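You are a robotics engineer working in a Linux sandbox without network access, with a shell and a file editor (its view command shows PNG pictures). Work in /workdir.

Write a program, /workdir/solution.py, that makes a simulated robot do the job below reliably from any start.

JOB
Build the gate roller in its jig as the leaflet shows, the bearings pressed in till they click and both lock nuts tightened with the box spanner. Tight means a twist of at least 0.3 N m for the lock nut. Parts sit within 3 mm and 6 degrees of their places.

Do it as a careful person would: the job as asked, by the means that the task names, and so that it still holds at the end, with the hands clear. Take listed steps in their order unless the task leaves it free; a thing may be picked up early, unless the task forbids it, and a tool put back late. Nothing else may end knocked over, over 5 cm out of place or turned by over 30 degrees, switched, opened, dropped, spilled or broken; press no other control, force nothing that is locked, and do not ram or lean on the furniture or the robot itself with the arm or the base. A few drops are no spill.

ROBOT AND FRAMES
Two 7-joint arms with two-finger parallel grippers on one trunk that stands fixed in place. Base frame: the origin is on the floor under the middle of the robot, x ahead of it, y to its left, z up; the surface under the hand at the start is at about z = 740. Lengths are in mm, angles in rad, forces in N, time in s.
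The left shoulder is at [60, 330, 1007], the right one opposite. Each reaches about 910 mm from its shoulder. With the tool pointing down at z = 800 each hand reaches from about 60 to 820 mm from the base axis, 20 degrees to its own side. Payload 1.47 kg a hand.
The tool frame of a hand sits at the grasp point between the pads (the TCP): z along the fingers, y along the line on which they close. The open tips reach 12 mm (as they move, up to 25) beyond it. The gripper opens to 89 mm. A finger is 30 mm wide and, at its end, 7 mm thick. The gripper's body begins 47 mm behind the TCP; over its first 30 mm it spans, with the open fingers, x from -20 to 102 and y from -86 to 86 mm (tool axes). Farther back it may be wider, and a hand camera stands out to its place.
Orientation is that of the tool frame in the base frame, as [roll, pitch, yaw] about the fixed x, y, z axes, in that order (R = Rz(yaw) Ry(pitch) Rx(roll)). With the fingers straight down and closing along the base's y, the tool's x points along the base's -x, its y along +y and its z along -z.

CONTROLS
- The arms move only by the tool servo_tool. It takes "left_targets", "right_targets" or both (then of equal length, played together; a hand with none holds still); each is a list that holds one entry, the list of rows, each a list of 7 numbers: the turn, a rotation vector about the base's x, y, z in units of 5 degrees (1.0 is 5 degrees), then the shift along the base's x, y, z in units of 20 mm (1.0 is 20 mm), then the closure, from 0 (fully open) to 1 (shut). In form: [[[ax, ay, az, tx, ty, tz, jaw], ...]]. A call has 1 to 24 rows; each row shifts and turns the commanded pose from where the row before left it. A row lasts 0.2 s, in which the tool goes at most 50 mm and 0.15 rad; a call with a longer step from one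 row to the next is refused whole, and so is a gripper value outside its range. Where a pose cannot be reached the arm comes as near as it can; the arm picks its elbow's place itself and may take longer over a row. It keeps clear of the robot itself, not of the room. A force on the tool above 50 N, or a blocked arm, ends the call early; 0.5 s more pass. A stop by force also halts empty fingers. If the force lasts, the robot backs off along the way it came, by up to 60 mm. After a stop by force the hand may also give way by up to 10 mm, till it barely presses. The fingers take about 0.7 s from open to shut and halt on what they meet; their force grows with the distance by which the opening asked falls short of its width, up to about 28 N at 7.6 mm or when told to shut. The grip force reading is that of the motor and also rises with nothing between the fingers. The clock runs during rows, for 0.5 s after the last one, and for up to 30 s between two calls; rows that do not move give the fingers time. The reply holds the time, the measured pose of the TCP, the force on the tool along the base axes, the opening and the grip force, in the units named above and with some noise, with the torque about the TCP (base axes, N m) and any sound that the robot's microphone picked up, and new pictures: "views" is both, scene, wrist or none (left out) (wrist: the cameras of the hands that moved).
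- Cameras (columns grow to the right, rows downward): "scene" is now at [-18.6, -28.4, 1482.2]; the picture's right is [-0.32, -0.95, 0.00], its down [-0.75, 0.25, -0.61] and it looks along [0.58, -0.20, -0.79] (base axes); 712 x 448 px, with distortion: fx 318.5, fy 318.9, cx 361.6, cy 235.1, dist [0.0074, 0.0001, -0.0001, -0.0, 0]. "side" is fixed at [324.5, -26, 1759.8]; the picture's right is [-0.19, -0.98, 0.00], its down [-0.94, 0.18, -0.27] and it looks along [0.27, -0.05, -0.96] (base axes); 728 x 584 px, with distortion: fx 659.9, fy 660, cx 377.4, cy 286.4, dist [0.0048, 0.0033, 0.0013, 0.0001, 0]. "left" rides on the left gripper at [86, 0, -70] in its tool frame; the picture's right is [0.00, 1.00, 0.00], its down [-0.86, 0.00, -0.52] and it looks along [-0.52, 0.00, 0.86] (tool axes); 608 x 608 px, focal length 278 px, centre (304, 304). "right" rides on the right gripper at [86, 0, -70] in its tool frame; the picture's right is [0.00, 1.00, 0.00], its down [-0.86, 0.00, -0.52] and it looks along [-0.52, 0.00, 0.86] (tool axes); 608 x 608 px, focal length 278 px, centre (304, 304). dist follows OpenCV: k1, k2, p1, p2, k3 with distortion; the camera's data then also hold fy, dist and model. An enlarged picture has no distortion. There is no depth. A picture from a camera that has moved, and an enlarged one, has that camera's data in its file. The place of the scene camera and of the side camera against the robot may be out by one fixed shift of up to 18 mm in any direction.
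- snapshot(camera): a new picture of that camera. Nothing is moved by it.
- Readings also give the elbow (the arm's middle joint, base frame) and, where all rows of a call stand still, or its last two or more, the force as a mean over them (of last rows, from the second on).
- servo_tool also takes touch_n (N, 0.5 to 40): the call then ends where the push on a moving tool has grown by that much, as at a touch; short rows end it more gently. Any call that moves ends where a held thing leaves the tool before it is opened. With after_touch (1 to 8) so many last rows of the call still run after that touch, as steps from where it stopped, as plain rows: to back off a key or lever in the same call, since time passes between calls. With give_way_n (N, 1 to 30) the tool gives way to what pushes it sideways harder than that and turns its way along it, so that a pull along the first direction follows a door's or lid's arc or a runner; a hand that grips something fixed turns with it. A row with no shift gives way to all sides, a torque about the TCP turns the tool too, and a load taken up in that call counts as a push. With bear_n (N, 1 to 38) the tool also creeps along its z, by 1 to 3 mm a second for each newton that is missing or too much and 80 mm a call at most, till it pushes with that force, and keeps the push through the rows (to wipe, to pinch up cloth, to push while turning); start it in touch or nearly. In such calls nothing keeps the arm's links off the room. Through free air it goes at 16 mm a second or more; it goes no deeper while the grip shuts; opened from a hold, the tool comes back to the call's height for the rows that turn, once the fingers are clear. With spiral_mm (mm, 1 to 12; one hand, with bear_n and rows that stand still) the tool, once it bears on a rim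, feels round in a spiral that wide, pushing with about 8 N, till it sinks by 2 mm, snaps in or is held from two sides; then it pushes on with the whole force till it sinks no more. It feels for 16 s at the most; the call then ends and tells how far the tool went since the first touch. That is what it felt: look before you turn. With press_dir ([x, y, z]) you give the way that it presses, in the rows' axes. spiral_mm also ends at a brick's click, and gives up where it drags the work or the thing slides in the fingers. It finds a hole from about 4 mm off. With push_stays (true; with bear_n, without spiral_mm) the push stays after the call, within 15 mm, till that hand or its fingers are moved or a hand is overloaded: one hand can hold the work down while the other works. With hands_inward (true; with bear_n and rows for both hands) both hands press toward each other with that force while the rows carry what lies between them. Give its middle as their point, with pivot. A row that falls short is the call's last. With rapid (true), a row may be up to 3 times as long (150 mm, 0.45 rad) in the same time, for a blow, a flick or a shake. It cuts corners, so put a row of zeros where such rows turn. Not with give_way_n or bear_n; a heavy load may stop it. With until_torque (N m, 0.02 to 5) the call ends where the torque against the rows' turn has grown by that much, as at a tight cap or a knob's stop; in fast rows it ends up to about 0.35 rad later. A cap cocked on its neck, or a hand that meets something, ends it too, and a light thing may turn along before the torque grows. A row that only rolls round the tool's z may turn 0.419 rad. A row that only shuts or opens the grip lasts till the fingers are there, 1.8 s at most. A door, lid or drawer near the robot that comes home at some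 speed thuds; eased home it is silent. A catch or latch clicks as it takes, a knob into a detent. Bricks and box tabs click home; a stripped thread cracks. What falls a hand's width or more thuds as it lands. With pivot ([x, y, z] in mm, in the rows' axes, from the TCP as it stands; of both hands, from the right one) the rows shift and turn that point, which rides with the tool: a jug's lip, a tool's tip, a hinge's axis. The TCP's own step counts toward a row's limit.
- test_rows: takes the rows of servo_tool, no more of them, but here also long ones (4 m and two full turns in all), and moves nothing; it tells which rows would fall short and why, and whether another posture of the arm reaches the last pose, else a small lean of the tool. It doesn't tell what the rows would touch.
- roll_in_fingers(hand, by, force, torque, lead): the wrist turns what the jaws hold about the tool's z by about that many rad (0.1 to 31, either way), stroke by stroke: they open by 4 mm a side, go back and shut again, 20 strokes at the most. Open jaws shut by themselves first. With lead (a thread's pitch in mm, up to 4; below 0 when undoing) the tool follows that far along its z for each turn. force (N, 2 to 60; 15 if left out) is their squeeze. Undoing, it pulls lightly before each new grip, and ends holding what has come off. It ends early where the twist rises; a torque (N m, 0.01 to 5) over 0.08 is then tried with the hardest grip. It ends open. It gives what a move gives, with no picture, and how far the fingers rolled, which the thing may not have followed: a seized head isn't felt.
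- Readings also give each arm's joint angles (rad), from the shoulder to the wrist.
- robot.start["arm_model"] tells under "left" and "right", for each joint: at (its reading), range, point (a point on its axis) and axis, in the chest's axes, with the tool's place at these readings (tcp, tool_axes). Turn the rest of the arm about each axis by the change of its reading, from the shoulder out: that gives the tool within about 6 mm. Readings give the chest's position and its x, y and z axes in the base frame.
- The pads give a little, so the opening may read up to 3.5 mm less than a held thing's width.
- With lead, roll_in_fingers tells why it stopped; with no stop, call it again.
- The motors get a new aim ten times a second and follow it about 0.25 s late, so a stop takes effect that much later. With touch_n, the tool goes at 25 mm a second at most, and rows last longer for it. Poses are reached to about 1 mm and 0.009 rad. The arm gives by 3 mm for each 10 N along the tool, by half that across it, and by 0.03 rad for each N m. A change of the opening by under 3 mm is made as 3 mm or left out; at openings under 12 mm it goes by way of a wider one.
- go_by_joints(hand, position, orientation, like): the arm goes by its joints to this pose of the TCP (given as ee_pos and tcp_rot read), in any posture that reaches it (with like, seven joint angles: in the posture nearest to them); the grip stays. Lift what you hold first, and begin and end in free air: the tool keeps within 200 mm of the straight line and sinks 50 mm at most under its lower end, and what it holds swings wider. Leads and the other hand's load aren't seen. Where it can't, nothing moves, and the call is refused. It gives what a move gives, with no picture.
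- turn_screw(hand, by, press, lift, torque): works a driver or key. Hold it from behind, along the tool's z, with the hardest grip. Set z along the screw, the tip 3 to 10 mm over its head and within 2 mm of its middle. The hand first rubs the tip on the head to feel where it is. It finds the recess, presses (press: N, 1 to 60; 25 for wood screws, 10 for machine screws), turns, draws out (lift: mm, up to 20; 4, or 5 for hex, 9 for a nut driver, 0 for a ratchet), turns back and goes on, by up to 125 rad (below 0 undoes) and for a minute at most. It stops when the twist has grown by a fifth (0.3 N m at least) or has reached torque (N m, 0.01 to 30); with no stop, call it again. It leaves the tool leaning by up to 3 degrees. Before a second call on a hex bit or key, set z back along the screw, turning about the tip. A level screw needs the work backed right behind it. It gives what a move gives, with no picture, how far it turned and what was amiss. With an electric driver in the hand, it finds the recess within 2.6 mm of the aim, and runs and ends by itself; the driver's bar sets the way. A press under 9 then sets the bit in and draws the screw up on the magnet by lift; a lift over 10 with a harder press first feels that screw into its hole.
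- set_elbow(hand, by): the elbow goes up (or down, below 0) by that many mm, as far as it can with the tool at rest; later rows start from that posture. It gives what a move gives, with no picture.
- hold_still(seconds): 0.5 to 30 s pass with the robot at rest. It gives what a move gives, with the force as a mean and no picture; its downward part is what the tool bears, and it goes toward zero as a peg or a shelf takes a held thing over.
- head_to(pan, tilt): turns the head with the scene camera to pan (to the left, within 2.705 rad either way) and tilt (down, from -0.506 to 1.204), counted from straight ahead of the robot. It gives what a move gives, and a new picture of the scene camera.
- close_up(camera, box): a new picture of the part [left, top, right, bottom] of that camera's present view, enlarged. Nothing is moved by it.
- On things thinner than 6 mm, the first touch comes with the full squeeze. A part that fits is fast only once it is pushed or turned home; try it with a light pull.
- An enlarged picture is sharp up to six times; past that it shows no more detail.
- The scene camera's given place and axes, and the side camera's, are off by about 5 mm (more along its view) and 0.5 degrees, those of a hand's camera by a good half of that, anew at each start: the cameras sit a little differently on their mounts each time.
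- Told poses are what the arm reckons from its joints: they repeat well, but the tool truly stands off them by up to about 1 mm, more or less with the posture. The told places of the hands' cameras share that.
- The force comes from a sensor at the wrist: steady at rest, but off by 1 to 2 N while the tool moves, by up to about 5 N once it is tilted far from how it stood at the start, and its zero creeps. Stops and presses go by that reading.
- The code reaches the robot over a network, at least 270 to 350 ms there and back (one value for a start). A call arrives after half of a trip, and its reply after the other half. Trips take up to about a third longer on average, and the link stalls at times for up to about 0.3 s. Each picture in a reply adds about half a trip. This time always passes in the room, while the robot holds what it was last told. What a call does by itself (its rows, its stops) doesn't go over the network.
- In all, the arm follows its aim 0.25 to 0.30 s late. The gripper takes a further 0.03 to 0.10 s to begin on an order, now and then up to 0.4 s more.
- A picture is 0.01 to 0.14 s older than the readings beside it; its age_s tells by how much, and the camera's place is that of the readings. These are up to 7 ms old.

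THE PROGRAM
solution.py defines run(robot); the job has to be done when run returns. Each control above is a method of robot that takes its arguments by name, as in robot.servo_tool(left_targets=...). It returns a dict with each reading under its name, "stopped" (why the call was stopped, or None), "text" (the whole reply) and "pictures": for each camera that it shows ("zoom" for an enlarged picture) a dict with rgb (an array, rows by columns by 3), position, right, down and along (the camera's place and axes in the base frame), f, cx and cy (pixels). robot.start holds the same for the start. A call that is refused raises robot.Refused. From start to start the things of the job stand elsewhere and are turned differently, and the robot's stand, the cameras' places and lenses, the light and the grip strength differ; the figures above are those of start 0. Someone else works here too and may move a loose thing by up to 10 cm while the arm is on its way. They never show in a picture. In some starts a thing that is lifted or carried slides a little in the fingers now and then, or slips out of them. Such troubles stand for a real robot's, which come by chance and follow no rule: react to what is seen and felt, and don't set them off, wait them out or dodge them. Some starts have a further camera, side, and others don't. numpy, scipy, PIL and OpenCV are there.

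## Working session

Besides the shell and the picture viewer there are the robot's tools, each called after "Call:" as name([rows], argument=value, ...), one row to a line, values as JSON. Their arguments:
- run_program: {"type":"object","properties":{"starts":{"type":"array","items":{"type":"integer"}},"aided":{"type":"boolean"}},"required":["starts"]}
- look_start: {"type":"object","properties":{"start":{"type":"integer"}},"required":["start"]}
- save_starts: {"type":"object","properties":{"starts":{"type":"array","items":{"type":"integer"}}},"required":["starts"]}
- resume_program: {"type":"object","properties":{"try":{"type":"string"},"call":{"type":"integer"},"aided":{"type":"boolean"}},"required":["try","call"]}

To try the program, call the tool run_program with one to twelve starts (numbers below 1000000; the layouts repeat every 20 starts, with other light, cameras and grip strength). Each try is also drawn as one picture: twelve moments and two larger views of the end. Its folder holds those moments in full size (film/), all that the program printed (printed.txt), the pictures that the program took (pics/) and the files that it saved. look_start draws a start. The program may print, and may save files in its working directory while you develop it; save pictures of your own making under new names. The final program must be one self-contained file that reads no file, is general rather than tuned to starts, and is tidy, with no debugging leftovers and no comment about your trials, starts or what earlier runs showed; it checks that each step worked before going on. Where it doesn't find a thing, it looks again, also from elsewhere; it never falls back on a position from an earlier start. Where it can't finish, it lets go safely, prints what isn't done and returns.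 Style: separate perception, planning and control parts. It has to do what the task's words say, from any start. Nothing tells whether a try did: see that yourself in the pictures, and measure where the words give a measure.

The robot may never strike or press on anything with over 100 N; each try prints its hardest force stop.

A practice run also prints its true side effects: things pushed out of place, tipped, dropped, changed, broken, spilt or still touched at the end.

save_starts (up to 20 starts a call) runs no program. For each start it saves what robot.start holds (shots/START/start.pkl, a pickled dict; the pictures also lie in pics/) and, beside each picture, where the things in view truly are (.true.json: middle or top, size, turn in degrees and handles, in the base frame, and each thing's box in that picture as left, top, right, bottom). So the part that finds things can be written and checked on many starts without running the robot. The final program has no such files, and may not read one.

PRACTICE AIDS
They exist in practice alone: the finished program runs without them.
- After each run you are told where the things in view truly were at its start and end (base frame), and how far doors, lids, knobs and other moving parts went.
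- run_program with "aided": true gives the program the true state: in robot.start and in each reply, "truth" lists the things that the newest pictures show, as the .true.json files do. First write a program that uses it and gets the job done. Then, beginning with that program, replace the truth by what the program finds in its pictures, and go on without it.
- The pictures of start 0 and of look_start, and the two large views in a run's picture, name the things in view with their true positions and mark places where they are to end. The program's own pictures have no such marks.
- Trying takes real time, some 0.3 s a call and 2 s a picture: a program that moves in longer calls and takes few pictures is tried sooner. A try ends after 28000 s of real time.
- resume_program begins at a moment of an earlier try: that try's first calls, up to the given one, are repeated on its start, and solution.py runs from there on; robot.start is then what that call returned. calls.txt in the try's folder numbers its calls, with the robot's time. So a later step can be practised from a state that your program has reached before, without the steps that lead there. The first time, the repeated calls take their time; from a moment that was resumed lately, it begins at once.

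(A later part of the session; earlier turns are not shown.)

```bash
cd /workdir && cat src/b_view.py src/c_find.py
```

```text
# =============================================================================
# Perception
# =============================================================================


def ramp(values, low, high):
    return np.clip((values - low) / (high - low), 0, 1)


class Optics:
    """What is learnt about a hand camera: how it sits on its mount, and how it shows the bench's wood."""

    def __init__(self, mount=Pose(), wood=(115.0, 100.0, 75.0)):
        self.mount, self.wood = mount, np.array(wood, np.float32)


class View:
    """A picture of a hand camera, with the poses of camera and tool."""

    def __init__(self, picture, optics, opening):
        left, _, right = np.linalg.svd(np.array([picture["right"], picture["down"], picture["along"]]).T)
        self.told = Pose(picture["position"], left @ right)
        self.tool = self.told * HAND_CAMERA.inverse()
        self.optics, self.opening = optics, opening
        self.rgb = np.ascontiguousarray(picture["rgb"], dtype=np.uint8)
        self.focal = float(picture["f"])
        self.centre = np.array([picture["cx"], picture["cy"]], float) - 0.5

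    @property
    def camera(self):
        return self.told * self.optics.mount

    def project(self, points):
        local = self.camera.inverse()(points)
        return local[..., :2] / np.maximum(local[..., 2:], 1.0) * self.focal + self.centre

    def rays(self, pixels):
        """Directions of pixels in the camera's own axes."""
        flat = (np.asarray(pixels, float) - self.centre) / self.focal
        return np.concatenate([flat, np.ones_like(flat[..., :1])], axis=-1)

    def on_level(self, pixels, z):
        return meet_level(self.camera, self.rays(pixels), z)

    def foot(self, z):
        """The middle of what the view shows well at this level."""
        return (self.on_level(self.centre, z) + [*self.camera.p[:2], z]) / 2

    def shows(self, points, margin=2):
        pixels = self.project(points)
        size = np.array(self.rgb.shape[1::-1])
        return np.all((pixels >= margin) & (pixels < size - margin), axis=-1)

    def scale(self, point):
        """Pixels for each mm at a point."""
        return self.focal / max(1.0, self.camera.inverse()(point)[2])

    def tones(self):
        """Smoothed logarithm of the picture, in which an edge is as strong in dim light as in bright."""
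        return np.log(cv2.GaussianBlur(self.rgb.astype(np.float32), (0, 0), 0.8) + 15)

    def cues(self):
        """How well each pixel fits each material, from 0 to 1, judged against the bench's colour."""
        smooth = cv2.GaussianBlur(self.rgb.astype(np.float32), (0, 0), 0.6 if self.focal < 400 else 1.3)
        red, green, blue = np.moveaxis(np.log((smooth + 4) / (self.optics.wood + 4)), 2, 0)
        warm, cold = red - green, blue - green
        cues = {"red": ramp(warm, 0.18, 0.36),
                "green": ramp(-warm, 0.16, 0.26) * ramp(-warm - cold, 0.06, 0.18),
                "blue": ramp(cold, 0.32, 0.46)}
        cues["steel"] = ramp(cold - warm, 0.12, 0.24) * (1 - cues["green"]) * (1 - ramp(cold, 0.42, 0.55))
        cues["brass"] = np.maximum(ramp(-cold, 0.1, 0.22) * (1 - cues["red"]) * (1 - cues["green"]),
                                   ramp(smooth[..., 0], 235, 250) * ramp(smooth[..., 0] - smooth[..., 2], 8, 30))
        cues["paper"] = ramp(cold - warm, 0.08, 0.14) * ramp(green, 0.1, 0.25) * (1 - cues["green"])
        return cues

    def free_of_gripper(self):
        mask = np.ones(self.rgb.shape[:2], np.uint8)
        for low, high in gripper_boxes(self.opening):
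            corners = self.tool(list(itertools.product(*zip(low - 1, high + 1))))
            cv2.fillConvexPoly(mask, cv2.convexHull(np.clip(self.project(corners), -3e4, 3e4).astype(np.int32)), 0)
        return mask

    def free_of(self, leaflet):
        """Where the picture shows neither the gripper nor the leaflet, whose drawings look like the parts."""
        mask = self.free_of_gripper.copy()
        if leaflet is not None:
            sheet = leaflet.pose([[x, 0.6 * z, z] for x in np.linspace(-218, 218, 9) for z in range(0, 280, 15)])
            sheet = sheet[self.camera.inverse()(sheet)[:, 2] > 15]
            if len(sheet) > 2:
                cv2.fillConvexPoly(mask, cv2.convexHull(np.clip(self.project(sheet), -3e4, 3e4).astype(np.int32)), 0)
        return mask


def meet_level(camera, rays, z):
    directions = rays @ camera.R.T
    return camera.p + directions * ((z - camera.p[2]) / directions[..., 2:])


class Grid:
    """Square cells on the x-y plane of a frame: columns run along x, rows along y."""

    def __init__(self, frame, half, step):
        self.frame, self.step = frame, step
        self.middle = np.round(np.broadcast_to(half, 2) / step).astype(int)
        self.size = tuple((2 * self.middle + 1).tolist())

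    def point(self, cells):
        flat = (np.asarray(cells, float) - self.middle) * self.step
        return self.frame(np.concatenate([flat, np.zeros_like(flat[..., :1])], axis=-1))

    def redraw(self, view, image):
        """An image that goes with a view, as it would look from straight over the grid."""
        shrink = view.focal / np.linalg.norm(view.camera.p - self.frame.p) * self.step
        if shrink > 1.5:
            image = cv2.GaussianBlur(image, (0, 0), 0.35 * shrink)
        origin, column, row = view.camera.inverse()(self.point([[0, 0], [1, 0], [0, 1]]))
        lens = np.array([[view.focal, 0, view.centre[0]], [0, view.focal, view.centre[1]], [0, 0, 1]])
        return cv2.warpPerspective(image, lens @ np.column_stack([column - origin, row - origin, origin]), self.size,
                                   flags=cv2.INTER_LINEAR | cv2.WARP_INVERSE_MAP)


def calibrate_mount(views):
    """How a hand camera sits on its mount, from overlapping views of the bench's grain.

    Gives the correction and the mismatch that is left, in mm.
    """
    sift = cv2.SIFT_create(nfeatures=4000, contrastThreshold=0.008)
    features = []
    for view in views:
        grid = Grid(Pose(view.foot(BENCH_Z)), 300, 0.8)
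        grey = cv2.convertScaleAbs(cv2.cvtColor(view.rgb, cv2.COLOR_RGB2GRAY), alpha=110 / float(view.optics.wood[1]))
        keys, descriptors = sift.detectAndCompute(grid.redraw(view, grey), grid.redraw(view, view.free_of_gripper))
        if len(keys) < 20:
            continue
        points = grid.point(np.array([key.pt for key in keys]) - 0.25)
        features.append((view, points, view.rays(view.project(points)), descriptors))
    pairs = []
    for (a, points_a, rays_a, marks_a), (b, points_b, rays_b, marks_b) in itertools.combinations(features, 2):
        matches = [(m.queryIdx, m.trainIdx) for m, second in cv2.BFMatcher().knnMatch(marks_a, marks_b, 2)
                   if m.distance < 0.75 * second.distance
                   and flat_distance(points_a[m.queryIdx], points_b[m.trainIdx]) < 35]
        if len(matches) >= 15:
            i, j = np.array(matches).T
            pairs.append((a, rays_a[i], b, rays_b[j]))
    if len(pairs) < len(views):
        return Pose(), np.inf
    spots = {view: next(i for i, other in enumerate(views) if np.linalg.norm(other.tool.p - view.tool.p) < 10) for view in views}

    def mount(x):
        return Pose(x[:3], turn(x[3:6] / 1000))

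    def mismatch(x):
        """The arm stands off its told pose by a little at each spot; the rest of x holds these shifts and turns."""
        cameras = {}
        for view, spot in spots.items():
            off = x[6:].reshape(-1, 6)[spot]
            cameras[view] = Pose(view.tool.p + off[:3], turn(off[3:] / 500) @ view.tool.R) * HAND_CAMERA * mount(x)
        gaps = [meet_level(cameras[a], rays_a, BENCH_Z) - meet_level(cameras[b], rays_b, BENCH_Z) for a, rays_a, b, rays_b in pairs]
        return np.concatenate(gaps)[:, :2].ravel()

    def softened(x, spread):
        gaps = mismatch(x)
        return np.concatenate([gaps / (1 + (gaps / spread) ** 2) ** 0.4, 1.5 * x[6:]])

    x = np.zeros(6 + 6 * len(views))
    for spread in (3.0, 0.5):
        x = least_squares(softened, x, args=(spread,), max_nfev=15).x
    return mount(x), float(np.median(np.abs(mismatch(x))))


class Fit:
    """A part's pose, and how well each of its edges that shows was met (0 to 1)."""

    def __init__(self, pose, support=np.zeros(0), groups=np.zeros(0, str)):
        self.pose, self.support, self.groups = pose, support, groups

    def score(self, *groups):
        support = self.support[np.isin(self.groups, groups)] if groups else self.support
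        return float(support.sum() / max(len(support), 12))


def edge_candidates(view, edges, pose, doubt, least_reach, cue, keep=6):
    """Looks across each model edge for edges of the picture.

    Gives, in mm across the edge: how each point moves with the pose's six
    numbers, and the candidates' offsets; then their strengths and the groups.
    """
    shown = edges.shown_to(pose.inverse()(view.camera.p)) & view.shows(pose(edges.points))
    shown[shown] = ~behind_gripper(view.tool, view.camera.p, view.opening, pose(edges.points[shown]))
    if not shown.any():
        return np.zeros((0, 6)), np.zeros((0, keep)), np.zeros((0, keep)), edges.groups[shown]
    points, scale = pose(edges.points[shown]), view.scale(pose(edges.points[shown].mean(axis=0)))
    pixels = view.project(points)
    along = view.project(points + 0.01 * edges.tangents[shown] @ pose.R.T) - pixels
    across = along[:, ::-1] * [1, -1] / (np.linalg.norm(along, axis=1, keepdims=True) + 1e-12)
    slopes = np.column_stack([np.sum((view.project(points + 0.01 * axis) - pixels) * across, axis=1)
                              for axis in pose.R.T]) / (0.01 * scale)
    motion = np.hstack([slopes, np.cross(edges.points[shown], slopes)])

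    span = min(int(max(least_reach, 2.5 * spread_of(motion, doubt)) * scale), 150) + keep
    lines = (pixels[:, None] + np.arange(-span, span + 1)[:, None] * across[:, None]).astype(np.float32)
    image = view.tones if cue is None else cv2.GaussianBlur(view.cues[cue], (0, 0), 1.5)
    profile = np.mean([cv2.remap(image, lines + (across[:, None, ::-1] * [side, -side]).astype(np.float32), None,
                                 cv2.INTER_LINEAR, borderMode=cv2.BORDER_REPLICATE) for side in (-1.5, 0, 1.5)], axis=0)
    change = np.linalg.norm(np.atleast_3d(profile[:, 2:] - profile[:, :-2]), axis=2)
    before, here, after = change[:, :-2], change[:, 1:-1], change[:, 2:]
    strength = np.where((here >= before) & (here > after), here ** 2 / (here ** 2 + 0.09 ** 2), 0.0)
    offsets = np.arange(2 - span, span - 1) + np.clip((after - before) / np.maximum(2 * (2 * here - before - after), 1e-9), -1, 1)
    best = np.argsort(-strength * np.exp(-0.5 * (offsets / span) ** 2), axis=1)[:, :keep]
    return (motion, np.take_along_axis(offsets, best, 1) / scale, np.take_along_axis(strength, best, 1),
            edges.groups[shown])


def spread_of(motion, doubt):
    """How far the edges may lie from where a doubtful pose puts them."""
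    return float(np.percentile(np.linalg.norm(motion * doubt, axis=1), 75))


def fit_edges(views, edges, pose, doubt, cue=None, starts=80):
    """Moves a model from a guessed pose onto the edges that the views show.

    doubt tells how far the guess may be off: along the model's x, y, z, and about them.
    With a cue, only that material's borders count as edges.
    """
    doubt = np.maximum(np.array(doubt, float), 1e-5)
    fine = max(0.15 if len(views) == 1 else 0.22, 0.8 / max(view.scale(pose.p) for view in views)) * (1 if cue is None else 2)
    chance = np.random.default_rng(0)
    moved, support, groups = np.zeros(6), np.zeros(0), np.zeros(0, str)
    for share in (1.0, 0.4, 0.1):
        found = [edge_candidates(view, edges, pose, doubt * share, 4 * fine, cue) for view in views]
        motion, offsets, strength, groups = (np.concatenate(each) for each in zip(*found))
        if len(motion) < 8:
            return Fit(pose)
        changes = chance.normal(size=(max(1, int(starts * share)), 6)) * doubt * share
        changes[0] = 0
        for blur in np.geomspace(max(fine, 0.4 * spread_of(motion, doubt * share)), fine, 10).tolist() + [fine] * 2:
            pull = strength * np.exp(-0.5 * ((offsets - (changes @ motion.T)[..., None]) / blur) ** 2)
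            targets, weights = offsets[np.arange(len(offsets)), pull.argmax(axis=2)], pull.max(axis=2)
            leash = (2 * blur / doubt) ** 2
            weighted = motion.T * weights[:, None]
            changes = np.linalg.solve(weighted @ motion + np.diag(leash),
                                      weighted @ targets[..., None] - (leash * moved)[:, None])[..., 0]
        winner = np.argmax(weights.mean(axis=1) - 0.004 * (((changes + moved) / doubt) ** 2).sum(axis=1))
        pose = pose * Pose(changes[winner, :3], turn(changes[winner, 3:]))
        moved, support = moved + changes[winner], weights[winner]
    return Fit(pose, support, groups)


def wood_colour(views):
    return np.median(np.concatenate([view.rgb[:330:6, ::6].reshape(-1, 3) for view in views]), axis=0).astype(np.float32)


def cue_map(views, colour, grid, leaflet):
    """A material's cue on a grid, as a mean over the views in which those from straight above count most."""
    total, weight = np.zeros(grid.size[::-1], np.float32), np.full(grid.size[::-1], 1e-3, np.float32)
    for view in views:
        rows, columns = view.rgb.shape[:2]
        rays = view.rays(np.dstack(np.meshgrid(np.linspace(0, columns, 16), np.linspace(0, rows, 16))))
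        steepness = np.maximum(0, -(rays @ view.camera.R[2]) / np.linalg.norm(rays, axis=2))
        worth = cv2.resize(steepness.astype(np.float32) ** 8, (columns, rows)) * view.free_of(leaflet)
        both = grid.redraw(view, np.dstack([view.cues[colour] * worth, worth]))
        total += both[..., 0]
        weight += both[..., 1]
    return total / weight


def pattern(kind, yaw, step):
    """A filter that gives 1 where a cue fills a kind's marks and none of its blanks."""
    size = int(max(np.hypot(abs(x) + a, abs(y) + b) + outer for x, y, a, b, _, outer in kind.blanks) / step) + 1
    columns, rows = np.meshgrid(*[np.arange(-size, size + 1, dtype=np.float32) * step] * 2)
    xs, ys = columns * np.cos(yaw) + rows * np.sin(yaw), rows * np.cos(yaw) - columns * np.sin(yaw)

    def spread(patches):
        inside = np.zeros(xs.shape, np.float32)
        for x, y, half_x, half_y, inner, outer in patches:
            away = np.hypot(np.maximum(abs(xs - x) - half_x, 0), np.maximum(abs(ys - y) - half_y, 0))
            inside += (away >= inner) & (away <= outer)
        return inside / inside.sum()

    return spread(kind.marks) - spread(kind.blanks)


def match(kind, views, centre, half, leaflet=None, least=0.3, most=8, step=None):
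    """Places round a centre, at its height, where a kind's colour pattern shows; the best first."""
    step = step or float(np.clip(kind.radius / 25, 0.8, 1.8 if kind.colour == "steel" else 3.0))
    grid = Grid(Pose(centre), np.asarray(half) + min(kind.radius, 120) + 10, step)
    cue = cue_map(views, kind.colour, grid, leaflet)
    if cue.max() < least:
        return []
    best, best_yaw = np.full(cue.shape, -1, np.float32), np.zeros(cue.shape, np.float32)
    for yaw in np.arange(0, kind.period, max(2.5 / kind.radius, 0.03)) if kind.period >= np.pi else [0.0]:
        score = cv2.filter2D(cue, -1, pattern(kind, yaw, step), borderType=cv2.BORDER_CONSTANT)
        best_yaw[score > best] = yaw
        best = np.maximum(best, score)
    found = []
    while len(found) < most:
        _, score, _, cell = cv2.minMaxLoc(best)
        if score < least:
            break
        place = grid.point(cell)
        if np.all(np.abs(place - centre)[:2] <= half):
            found.append(Thing(kind, Pose.level(place, best_yaw[cell[::-1]]), score))
        cv2.circle(best, cell, int(min(1.5 * kind.radius, 40) / step), -1, -1)
    return found


def turned(pose, angle):
    """A pose turned about its own z."""
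    return pose * Pose.level((0, 0, 0), angle)


def best_fit(fits, *groups):
    return max(fits, key=lambda fit: fit.score(*groups))


def fit_ring(kind, views, guess):
    flat = fit_edges(views, kind.edges, guess, (1.2, 1.2, 1.2, 0, 0, 0))
    free = best_fit(fit_edges(views, kind.edges, start, (1.2, 1.2, 4, 0.15, 0.15, 0)) for start in (guess, flat.pose))
    fit = flat if flat.score() > free.score() - 0.06 else free
    return Thing(kind, fit.pose, fit.score())


def fit_nut(kind, views, guess, doubt=(0.8, 0.8, 2.0, 0.3, 0.3, 0.0)):
    collar = fit_edges(views, kind.edges.only("collar"), guess, doubt, starts=150)
    fit = best_fit(fit_edges(views, kind.edges, turned(collar.pose, yaw), [*np.multiply(doubt[:5], 0.3), 0.1], starts=20)
                   for yaw in np.linspace(0, kind.period, 6, endpoint=False))
    return Thing(kind, fit.pose, fit.score())


def fit_block(kind, views, guess):
    fit = best_fit(fit_edges(views, kind.edges, turned(guess, yaw) * Pose((0, y, 0)), (1.5, 1.5, 2, 0.01, 0.01, 0.05), starts=30)
                   for y in (0, -4, 4) for yaw in (0, -0.1, 0.1))

    def stem_roughness(side):
        points = fit.pose([[x, side * y, -9] for x in (-3, 0, 3) for y in np.arange(36, 52, 0.25)])
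        rows = [cv2.remap(view.tones, view.project(points).astype(np.float32).reshape(3, -1, 2), None, cv2.INTER_LINEAR)
                for view in views if view.shows(points).all()]
        return np.mean(np.abs(np.diff(rows, axis=2))) if rows else 0.0

    return Thing(kind, turned(fit.pose, np.pi * (stem_roughness(1) > stem_roughness(-1))), fit.score("holes"))


def fit_plate(kind, views, guess):
    """Either plate: its green outline first, then the studs or holes, which tell it from the other and its way round."""
    outline = kind.edges.only("outline")
    rough = fit_edges(views, outline, guess, (4, 4, 8, 0.15, 0.12, 0.06), "green")
    rough = fit_edges(views, outline, rough.pose, (1, 1, 3, 0.1, 0.04, 0.02), "green")
    groups = ("holes",) if kind is COVER else ("axles", "pins")
    fit = best_fit((fit_edges(views, kind.edges, turned(rough.pose, yaw), (0.3, 0.3, 0.6, 0.025, 0.008, 0.004))
                    for yaw in (0, np.pi)), *groups)
    return Thing(kind, fit.pose, fit.score(*groups))


def fit_spanner(kind, views, guess):
    fit = fit_edges(views, kind.edges.only("handle"), guess, (2, 2, 3, 0, 0.01, 0.04), "red")
    return Thing(kind, fit.pose, fit.score())


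def fit_board(kind, views, guess):
    views = sorted(views, key=lambda view: flat_distance(view.camera.p, guess.p))[:4]
    fit = best_fit(fit_edges(views, kind.edges, turned(guess, yaw), (1.5, 1.5, 0.4, 0, 0, 0.015), starts=30) for yaw in (0, np.pi))
    return Thing(kind, fit.pose, fit.score())


FITTERS = {SPACER: fit_ring, BEARING: fit_ring, WHEEL: fit_ring, NUT: fit_nut, BLOCK: fit_block, PLATE: fit_plate,
           COVER: fit_plate, SPANNER: fit_spanner}
SURE = 0.36


def measure(kind, views, near, leaflet=None):
    """The exact pose of a thing that close-ups show near a point, or None."""
    guesses = []
    for z in near[2] + np.array([0, -6, 6, 12, 20, 28]):
        guesses += match(kind, views, [near[0], near[1], z], 20, leaflet, least=0.25, most=1)
    best = None
    for guess in sorted(guesses, key=lambda thing: -thing.score)[:3]:
        thing = FITTERS[kind](kind, views, guess.pose)
        if best is None or thing.score > best.score:
            best = thing
    return best if best is not None and best.score >= SURE else None



BENCH_MIDDLE, BENCH_HALF = (640.0, 0.0), (330.0, 640.0)
# Kind, the height at which its top is looked for, and the least score; the most distinct kinds come first.
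LOOSE_PARTS = ((SPANNER, 856, 0.7), (PLATE, 760, 0.7), (BEARING, 749, 0.42), (WHEEL, 758, 0.58),
               (BLOCK, 767, 0.6), (NUT, 764, 0.4), (SPACER, 749, 0.4))


def find_fixtures(views):
    """The leaflet and the boards, from views of the whole bench."""
    def anywhere(kind, z, leaflet, least, most):
        return match(kind, views, [*BENCH_MIDDLE, z], BENCH_HALF, leaflet, least, most)

    found = {LEAFLET: thing for thing in anywhere(LEAFLET, BENCH_Z + LEAFLET.height, None, 0.4, 1)}
    for kind in (JIG, RACK, NUT_STAND):
        least = 0.7
        for guess in anywhere(kind, BENCH_Z + kind.height, found.get(LEAFLET), 0.3, 4):
            thing = fit_board(kind, views, guess.pose)
            if guess.score + thing.score > least:
                found[kind], least = thing, guess.score + thing.score
    return found


def find_parts(views, known, leaflet, middle=BENCH_MIDDLE, half=BENCH_HALF):
    """Roughly where loose parts lie that are not among the known things. Both plates are listed as axle plates."""
    def is_part_of(guess, thing):
        if thing.kind in (JIG, RACK, NUT_STAND) or (thing.kind in (PLATE, COVER) and guess.kind is not PLATE):
            return False
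        return thing.distance([*guess.pose.p[:2], thing.pose.p[2] - 2]) < (22 if guess.kind is PLATE is thing.kind else 3)

    found = []
    for kind, z, least in LOOSE_PARTS:
        for guess in match(kind, views, [*middle, z], half, leaflet, least):
            if not any(is_part_of(guess, thing) for thing in known + found):
                found.append(guess)
    return found


def follow(thing, views, *doubts):
    """A thing's pose from new views, close to where it was. A wider doubt counts only if it fits clearly better."""
    best = None
    for doubt in doubts:
        fit = fit_edges(views, thing.kind.edges, thing.pose, np.multiply(doubt, [1, 1, 1, 1, 1, thing.kind.period > 0]), starts=120)
        if best is None or fit.score() > best.score() + 0.04:
            best = fit
    return Thing(thing.kind, best.pose, best.score())
```

```bash
cd /workdir && cat src/d_plan.py src/e_control.py
```

```text
# =============================================================================
# Planning
# =============================================================================

MOST_STRETCH = 640.0
MOST_WRIST_TURN = 2.85
HOVER = 25.0
AIMING_HEIGHT = 13.0


class Scene:
    """The things on the bench as last seen: fixtures, loose parts, and parts that are built in."""

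    def __init__(self):
        self.fixtures, self.loose, self.built = {}, [], []

    def things(self):
        return [*self.fixtures.values(), *self.loose, *self.built]

    def clearance(self, points, margins=0.0, without=()):
        """Least distance, beyond their margins, from points to the bench and to the things on it."""
        least = np.min(points[..., 2] - BENCH_Z - margins)
        low, high = points.reshape(-1, 3).min(axis=0), points.reshape(-1, 3).max(axis=0)
        for thing in self.things():
            if thing not in without and flat_distance(thing.pose.p, np.clip(thing.pose.p, low, high)) < thing.kind.radius + 40:
                least = min(least, np.min(thing.distance(points) - margins))
        return float(least)


def bearing_from_shoulder(side, point):
    return float(np.arctan2(point[1] - SHOULDERS[side][1], point[0] - SHOULDERS[side][0]))


def nearest_side(point):
    return min(SHOULDERS, key=lambda side: flat_distance(SHOULDERS[side], point))


def wrist_turn(side, pose):
    """The tool's yaw from facing outward; the last joint's dead side lies at half a turn."""
    return wrap(pose.yaw - bearing_from_shoulder(side, pose.p))


def stretch(side, pose):
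    """Least distance from shoulder to wrist with the tool at this pose."""
    axis = pose.R[:, 2]
    span = pose.p - 247.0 * axis - SHOULDERS[side]
    along = span @ axis
    return float(np.hypot(along, np.linalg.norm(span - along * axis) - 76.0))


def reaches(side, *poses):
    return all(stretch(side, pose) <= MOST_STRETCH and abs(wrist_turn(side, pose)) <= MOST_WRIST_TURN for pose in poses)


def drawn_in(side, pose):
    """A pose brought toward the shoulder as far as the arm's length asks."""
    excess = max(0.0, stretch(side, pose) - MOST_STRETCH)
    return pose.shifted(turn(UP * bearing_from_shoulder(side, pose.p)) @ [-1.1 * excess, 0, 0])


def between(side, start, goal, pace, spin=0.14):
    """Poses along a straight leg; the wrist turns by the side that its last joint allows."""
    swing = (bearing_from_shoulder(side, goal.p) + wrist_turn(side, goal)
             - bearing_from_shoulder(side, start.p) - wrist_turn(side, start))
    lean = turn_between(start.R, turn(-UP * swing) @ goal.R)
    count = int(max(1, np.ceil(np.linalg.norm(goal.p - start.p) / pace), np.ceil((abs(swing) + np.linalg.norm(lean)) / spin)))
    return [Pose(start.p + (goal.p - start.p) * share, turn(UP * swing * share) @ turn(lean * share) @ start.R)
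            for share in np.arange(1, count + 1) / count]


def box_points(low, high, spacing):
    """Points on the faces of a box."""
    axes = [np.linspace(a, b, int(np.ceil((b - a) / spacing)) + 1) for a, b in zip(low, high)]
    points = np.stack(np.meshgrid(*axes), axis=-1).reshape(-1, 3)
    return points[np.any((points == low) | (points == high), axis=1)]


@functools.lru_cache(maxsize=None)
def gripper_points(opening, slack):
    """Points on the gripper and its camera, with the fingers broader by some slack, and the room that each needs."""
    points, margins = [], []
    for low, high in [*gripper_boxes(opening), np.array([[38, -22, -95], [104, 22, -47]])]:
        is_finger = high[2] > tip_reach(opening) - 20
        wider = np.array([slack, slack, 0]) * is_finger
        points.append(box_points(low - wider, high + wider, 4.0 if is_finger else 11.0))
        margins.append(np.full(len(points[-1]), 0.7 if is_finger else 2.0 + 2 * slack))
    return np.vstack(points), np.concatenate(margins)


@functools.lru_cache(maxsize=None)
def part_points(kind):
    spans = [(solid.centre, solid.half + [solid.radius, solid.radius, 0]) for solid in kind.solids]
    return np.vstack([box_points(centre - half, centre + half, 9.0) for centre, half in spans])


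def gripper_fits(scene, poses, opening, slack, without=()):
    points, margins = gripper_points(round(opening), slack)
    return all(scene.clearance(pose(points), margins, without) >= 0 for pose in poses)


def route(scene, side, start, goal, opening, load=None):
    """Poses up, across and down again, no higher than the things on the way ask."""
    points = gripper_points(round(opening), 0.0)[0]
    if load is not None:
        points = np.vstack([points, load.pose(part_points(load.kind))])
    line = [start, *between(side, start, goal, 20.0, 0.12)]
    room = min(15.0, *(scene.clearance(end(points)) - 0.5 for end in (start, goal)))

    def at_least(pose, height):
        return drawn_in(side, pose.raised(max(0.0, height - pose.p[2])))

    height = min(start.p[2], goal.p[2])
    for pose in line[1:-1]:
        while height < 1060 and scene.clearance(at_least(pose, height)(points)) < room:
            height += 6.0
    return [at_least(pose, height) for pose in [start, *between(side, start, goal, 38.0, 0.135)]] + [goal]


def look_pose(scene, side, point, height, aside=0.0):
    """A pose with the camera over a point, or some way to the side of it."""
    outward = bearing_from_shoulder(side, point)
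    for back, higher, lean in itertools.product((-10, 30, 70, 120), (0, 25, 50, 80), np.arange(0, 0.65, 0.15)):
        axes = tool_axes(outward, lean)
        pose = Pose(point + turn(UP * outward) @ [-back, aside, height + higher] - axes @ HAND_CAMERA.p, axes)
        if stretch(side, pose) < MOST_STRETCH - 10 and scene.clearance(pose(gripper_points(round(FULL_OPENING), 0.0)[0])) > 14:
            return pose
    return None


def sight_pose(scene, side, over, opening, load, marks):
    """A pose beside the one over a seat from which the camera sees some marks past the load, from as nearly above as it can."""
    hand = np.vstack([gripper_points(round(opening), 0.0)[0], load.pose(part_points(load.kind))])

    def cost(pose):
        eye = (pose * HAND_CAMERA).p
        rays = eye + (marks - eye) * np.linspace(0.2, 1.0, 30)[:, None, None]
        hidden = (Thing(load.kind, pose * load.pose).distance(rays).min(axis=0) < 5) | behind_gripper(pose, eye, opening, marks)
        return 300 * hidden.mean() + flat_distance(eye, marks.mean(axis=0)) + 0.6 * np.linalg.norm(pose.p - over.p)

    poses = [over.shifted(turn(UP * over.yaw) @ [-back, aside, higher])
             for back in (0, 25, 45, 70, 95) for aside in (0, 35, -35, 60, -60) for higher in (0, 22, 45)]
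    fitting = (pose for pose in sorted(poses, key=cost) if stretch(side, pose) <= MOST_STRETCH and scene.clearance(pose(hand)) > 9)
    return next(fitting, over)


class Seat:
    """A place for a kind of part, given in the frame of the thing that takes it, the anchor.

    depth: how far the part slides into it; period: the turn after which the part fits again, 0 for any;
    edges: those of the anchor by which the camera takes aim; short: how far above it the part is let go.
    """

    def __init__(self, kind, anchor, local, depth, period, edges=None, short=0.0):
        self.kind, self.anchor, self.local, self.depth = kind, anchor, local, depth
        self.period, self.edges, self.short = period, edges, short

    @property
    def pose(self):
        return self.local if self.anchor is None else self.anchor.pose * self.local

    def height_of(self, thing):
        """How far a thing stands above the seat if it is in line with it, else None."""
        off = self.pose.inverse() * thing.pose
        is_turned = self.period > 0 and abs(wrap(off.yaw, self.period)) > 0.08
        return off.p[2] if np.hypot(*off.p[:2]) < 4 and off.tilt < 0.08 and not is_turned else None


def seats_on(plate):
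    """The places on the axle plate, in the leaflet's order."""
    def seat(kind, place, top, studs, short=0.0):
        tips = PLATE.edges.where(np.linalg.norm(PLATE.edges.points[:, None, :2] - studs, axis=2).min(axis=1) < 6)
        depth = tips.points[:, 2].max() - top + kind.height
        return Seat(kind, plate, Pose([*place, top]), depth, 2 * np.pi * (len(studs) > 1), tips, short)

    def on_each_axle(kind, top, short=0.0):
        return [seat(kind, axle, top, [axle], short) for axle in AXLES]

    return [*on_each_axle(SPACER, 9), *on_each_axle(WHEEL, 18), *on_each_axle(BEARING, 18, short=9), *on_each_axle(SPACER, 27),
            seat(BLOCK, PINS.mean(axis=0), 27, PINS), seat(COVER, (0, 0), 32, AXLES), *on_each_axle(NUT, 41.7, short=9.8)]


class Handle:
    """Two opposite sides by which a kind of part can be taken.

    top: the point midway between their upper edges; yaws: the ways the hand may face; bites: how far
    below that point the finger tips may end, the best first; slides: how far aside the fingers may stand.
    """

    def __init__(self, width, top, yaws, bites, slides=(0,), play=12.0, cost=0.0):
        self.width, self.top, self.yaws = width, np.array(top, float), yaws
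        self.bites, self.slides, self.play, self.cost = bites, slides, play, cost


ALL_ROUND, ALONG, ACROSS = np.arange(24) * np.pi / 12, (0.0, np.pi), (np.pi / 2, -np.pi / 2)
HANDLES = {
    SPACER: [Handle(22, (0, 0, 0), ALL_ROUND, (7.7, 6.5, 5.3, 4.2), (0, 5, -5, 9, -9))],
    BEARING: [Handle(30, (0, 0, 0), ALL_ROUND, (7.7, 6.5, 5.3, 4.2), (0, 5, -5, 9, -9))],
    WHEEL: [Handle(56, (0, 0, 0), ALL_ROUND, (16.7, 15.5, 14, 12, 9), (0, 4, -4, 8, -8))],
    NUT: [Handle(17, (0, 0, -1.7), np.arange(6) * np.pi / 3, (7, 6, 5, 4), (0, 5, -5, 9, -9, 11, -11, 13, -13), 9.0)],
    BLOCK: [Handle(24, (0, -3, 0), ACROSS, (14, 10, 7.7, 6)), Handle(50, (0, 0, 0), ALONG, (6.5, 5, 3.5), (0, 3), cost=2.0)],
    PLATE: [Handle(8, (0, -3, PIN_HEIGHT), ACROSS, (19, 16, 13), play=16.0),
            Handle(34, (0, -3, PIN_HEIGHT), ALONG, (19, 16, 13), cost=3.0)],
    COVER: [Handle(58, (0, 0, 0), ALONG, (9, 7.5, 6, 4.2), (0, 4, -4))],
    SPANNER: [Handle(18, (0, 0, 9), ALONG, (26,), play=20.0)],
}
LEANS = (0.0, 0.06, -0.06, 0.12, -0.12, 0.2, -0.2, 0.3, -0.3, 0.4, -0.4, 0.5, -0.5, 0.6, 0.7)


class Grip:
    """An arm's hold on a part: the tool's pose in the part's frame, and where the part is to go."""

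    def __init__(self, side, handle, tool, cost):
        self.side, self.handle, self.tool, self.cost = side, handle, tool, cost
        self.opening, self.goal = handle.width + handle.play, None

    @property
    def is_square(self):
        return self.tool.tilt < 0.01 and flat_distance(self.tool.p, self.handle.top) < 0.1


def awkwardness(side, pose):
    """Low for a hand that faces outward, leans little, and least of all inward or sideways."""
    outward, sideways, _ = turn(-UP * bearing_from_shoulder(side, pose.p)) @ pose.R[:, 2]
    return 0.15 * wrist_turn(side, pose) ** 2 + 6 * sideways ** 2 + 10 * min(outward, 0) ** 2


def grips_in_reach(thing, sides):
    """All holds on a thing that an arm reaches, the best first."""
    grips = []
    for handle in HANDLES[thing.kind]:
        for side, yaw, lean in itertools.product(sides, handle.yaws, LEANS):
            axes = tool_axes(yaw, lean)
            middle = Pose(handle.top - axes[:, 2] * tip_reach(handle.width), axes)
            if stretch(side, thing.pose * middle) > MOST_STRETCH + 15 or (thing.pose * middle).tilt > 0.8:
                continue
            cost = handle.cost + 5 * abs(lean) + awkwardness(side, thing.pose * middle) + 0.7 * (side != sides[0])
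            for bite, slide in itertools.product(handle.bites, handle.slides):
                grips.append(Grip(side, handle, middle.shifted(slide * axes[:, 0] - bite * UP),
                                  cost + 0.01 * slide ** 2 + 4 * (1 - bite / handle.bites[0])))
    return sorted(grips, key=lambda grip: grip.cost)


def same_poses(pose, period):
    """The poses that a part with this period of symmetry may take in a place."""
    return [turned(pose, yaw) for yaw in np.arange(0, 2 * np.pi - 0.01, period or np.pi / 12)]


def choose_grip(scene, thing, seat, sides, allowed=lambda grip: True):
    """The best hold with which an arm can both take a thing and bring it down into a seat, or None."""
    goals, lead_in = same_poses(seat.pose.raised(seat.short), seat.period), seat.depth - seat.short + AIMING_HEIGHT
    grips = list(filter(allowed, grips_in_reach(thing, sides)))
    for slack in (3.0, 1.0):
        best, least = None, np.inf
        for grip in grips:
            if grip.cost >= least - 0.3:
                break
            side, width, taking = grip.side, grip.handle.width, thing.pose * grip.tool
            way_in = [thing.pose * grip.tool.raised(height) for height in (0, 8, 18, 30)]
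            if not (reaches(side, taking, way_in[-1], taking.raised(HOVER))
                    and gripper_fits(scene, [taking], width, slack, [thing])
                    and gripper_fits(scene, way_in, grip.opening, slack)):
                continue
            for goal in sorted(goals, key=lambda pose: awkwardness(side, pose * grip.tool))[:8]:
                leaving = goal * grip.tool
                cost = grip.cost + awkwardness(side, leaving)
                if (cost < least and reaches(side, leaving, leaving.raised(lead_in))
                        and gripper_fits(scene, [leaving, leaving.raised(10)], width + 6, 1.0, [thing])):
                    best, least, grip.goal = grip, cost, goal
        if best is not None:
            return best
    return None


def free_spot(scene, thing, near):
    """A bare place on the bench, within easy reach of both arms if there is one, where a thing can be set down."""
    def cost(spot):
        ring = Pose(spot)(Edges.circle(1.0, count=16).points[:, None] * np.linspace(0, thing.kind.radius + 10, 6)[:, None])
        room = min(np.min(other.distance(ring)) for other in scene.things() if other is not thing)
        far = max(flat_distance(spot, shoulder) for shoulder in SHOULDERS.values())
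        return 20 * max(0.0, 25 - room) + 2 * max(0.0, far - 660) + flat_distance(spot, near)

    spots = [np.array([x, y, BENCH_Z + 5]) for x in range(400, 701, 25) for y in range(-300, 301, 25)]
    return min(spots, key=cost) + UP * (thing.kind.height - 5)

# =============================================================================
# Control
# =============================================================================


class Trouble(Exception):
    """A step did not work."""


class Arm:
    """One arm with its gripper and camera; load is the thing that it holds by its grip, posed in the tool frame."""

    def __init__(self, robot, side):
        self.robot, self.side = robot, side
        self.reading = robot.start
        self.jaw = 0.0
        self.optics = Optics()
        self.grip = self.load = None

    # ----- readings

    def _read(self, name):
        return np.array(self.reading[f"{self.side}_{name}"], float)

    @property
    def pose(self):
        return Pose(self._read("ee_pos"), Rotation.from_euler("xyz", self._read("tcp_rot")).as_matrix())

    @property
    def opening(self):
        return float(self._read("width"))

    @property
    def force(self):
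        return self._read("wrist_force")

    @property
    def torque(self):
        return self._read("wrist_torque")

    @property
    def heard(self):
        return str(self.reading.get("heard", ""))

    @property
    def held(self):
        return Thing(self.load.kind, self.pose * self.load.pose)

    def is_shut_on(self, width):
        return -4.0 < self.opening - width < 2.0

    # ----- pictures

    def view(self):
        return View(self.robot.snapshot(camera=self.side)["pictures"][self.side], self.optics, self.opening)

    def close_up(self, points, margin):
        """An enlarged picture of some points and of a margin, in mm, round them."""
        camera = self.pose * HAND_CAMERA * self.optics.mount
        local = camera.inverse()(np.atleast_2d(points))
        local = (local[:, None] + margin * np.vstack([np.eye(3), -np.eye(3)])).reshape(-1, 3)
        pixels = local[:, :2] / np.maximum(local[:, 2:], 1.0) * HAND_FOCAL + HAND_SIZE / 2
        low, high = pixels.min(axis=0), pixels.max(axis=0)
        half = int(np.clip(max(high - low) / 2, 46, HAND_SIZE / 2 - 1))
        u, v = np.clip((low + high) / 2, half, HAND_SIZE - half).astype(int).tolist()
        reply = self.robot.close_up(camera=self.side, box=[u - half, v - half, u + half, v + half])
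        return View(reply["pictures"]["zoom"], self.optics, self.opening)

    # ----- moves

    def call(self, control, **arguments):
        self.reading = getattr(self.robot, control)(**arguments)
        return self.reading["stopped"]

    def send(self, steps, **options):
        """Plays (turn, shift) steps; gives why they were stopped, or None."""
        rows = [[*map(float, np.degrees(spin) / 5), *map(float, np.asarray(shift) / 20), self.jaw] for spin, shift in steps]
        for first in range(0, len(rows), 24):
            stopped = self.call("servo_tool", **{f"{self.side}_targets": [rows[first:first + 24]]}, **options)
            if stopped:
                return stopped
        return None

    def rest(self, rows=1, **options):
        return self.send([(np.zeros(3), np.zeros(3))] * rows, **options)

    def steps(self, legs):
        """Steps from where the tool is along straight legs, each a pose and the longest step toward it."""
        poses = [self.pose]
        for goal, pace in legs:
            poses += between(self.side, poses[-1], goal, pace)
        return [(turn_between(here.R, there.R), there.p - here.p) for here, there in zip(poses, poses[1:])]

    def move(self, *poses, pace=40.0):
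        """Goes through poses in free air and checks that the last is reached."""
        for _ in range(3):
            stopped = self.send(self.steps((pose, pace) for pose in poses))
            if stopped:
                raise Trouble(f"the {self.side} arm was stopped: {stopped}")
            poses = poses[-1:]
            if self.is_at(poses[0], 3.0, 0.03):
                return
        raise Trouble(f"the {self.side} arm does not reach {np.round(poses[0].p)}")

    def feel(self, *legs, touch):
        """Goes along legs till the tool touches something; tells whether it did."""
        return self.send(self.steps(legs), touch_n=touch) is not None

    def nudge(self, shift=(0, 0, 0), spin=0.0, rows=1, **options):
        """Shifts the arm's aim and turns it about the vertical, whether or not the tool can follow."""
        return self.send([(UP * spin / rows, np.divide(shift, rows))] * rows + [(np.zeros(3), np.zeros(3))], **options)

    def is_at(self, pose, distance, angle):
        here = self.pose
        return np.linalg.norm(here.p - pose.p) <= distance and np.linalg.norm(turn_between(here.R, pose.R)) <= angle

    def settle(self, pose, within=0.35):
        """Works off the last error. Tiny steps do not move the arm, so each goes by way of a hop."""
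        for _ in range(4):
            if self.is_at(pose, 1.5, 0.007) and flat_distance(self.pose.p, pose.p) <= within:
                return
            self.move(pose.raised(3), pose, pose, pace=6.0)

    def open_to(self, opening):
        self.jaw = float(np.clip(1 - opening / FULL_OPENING, 0, 1))
        return self.rest()
```

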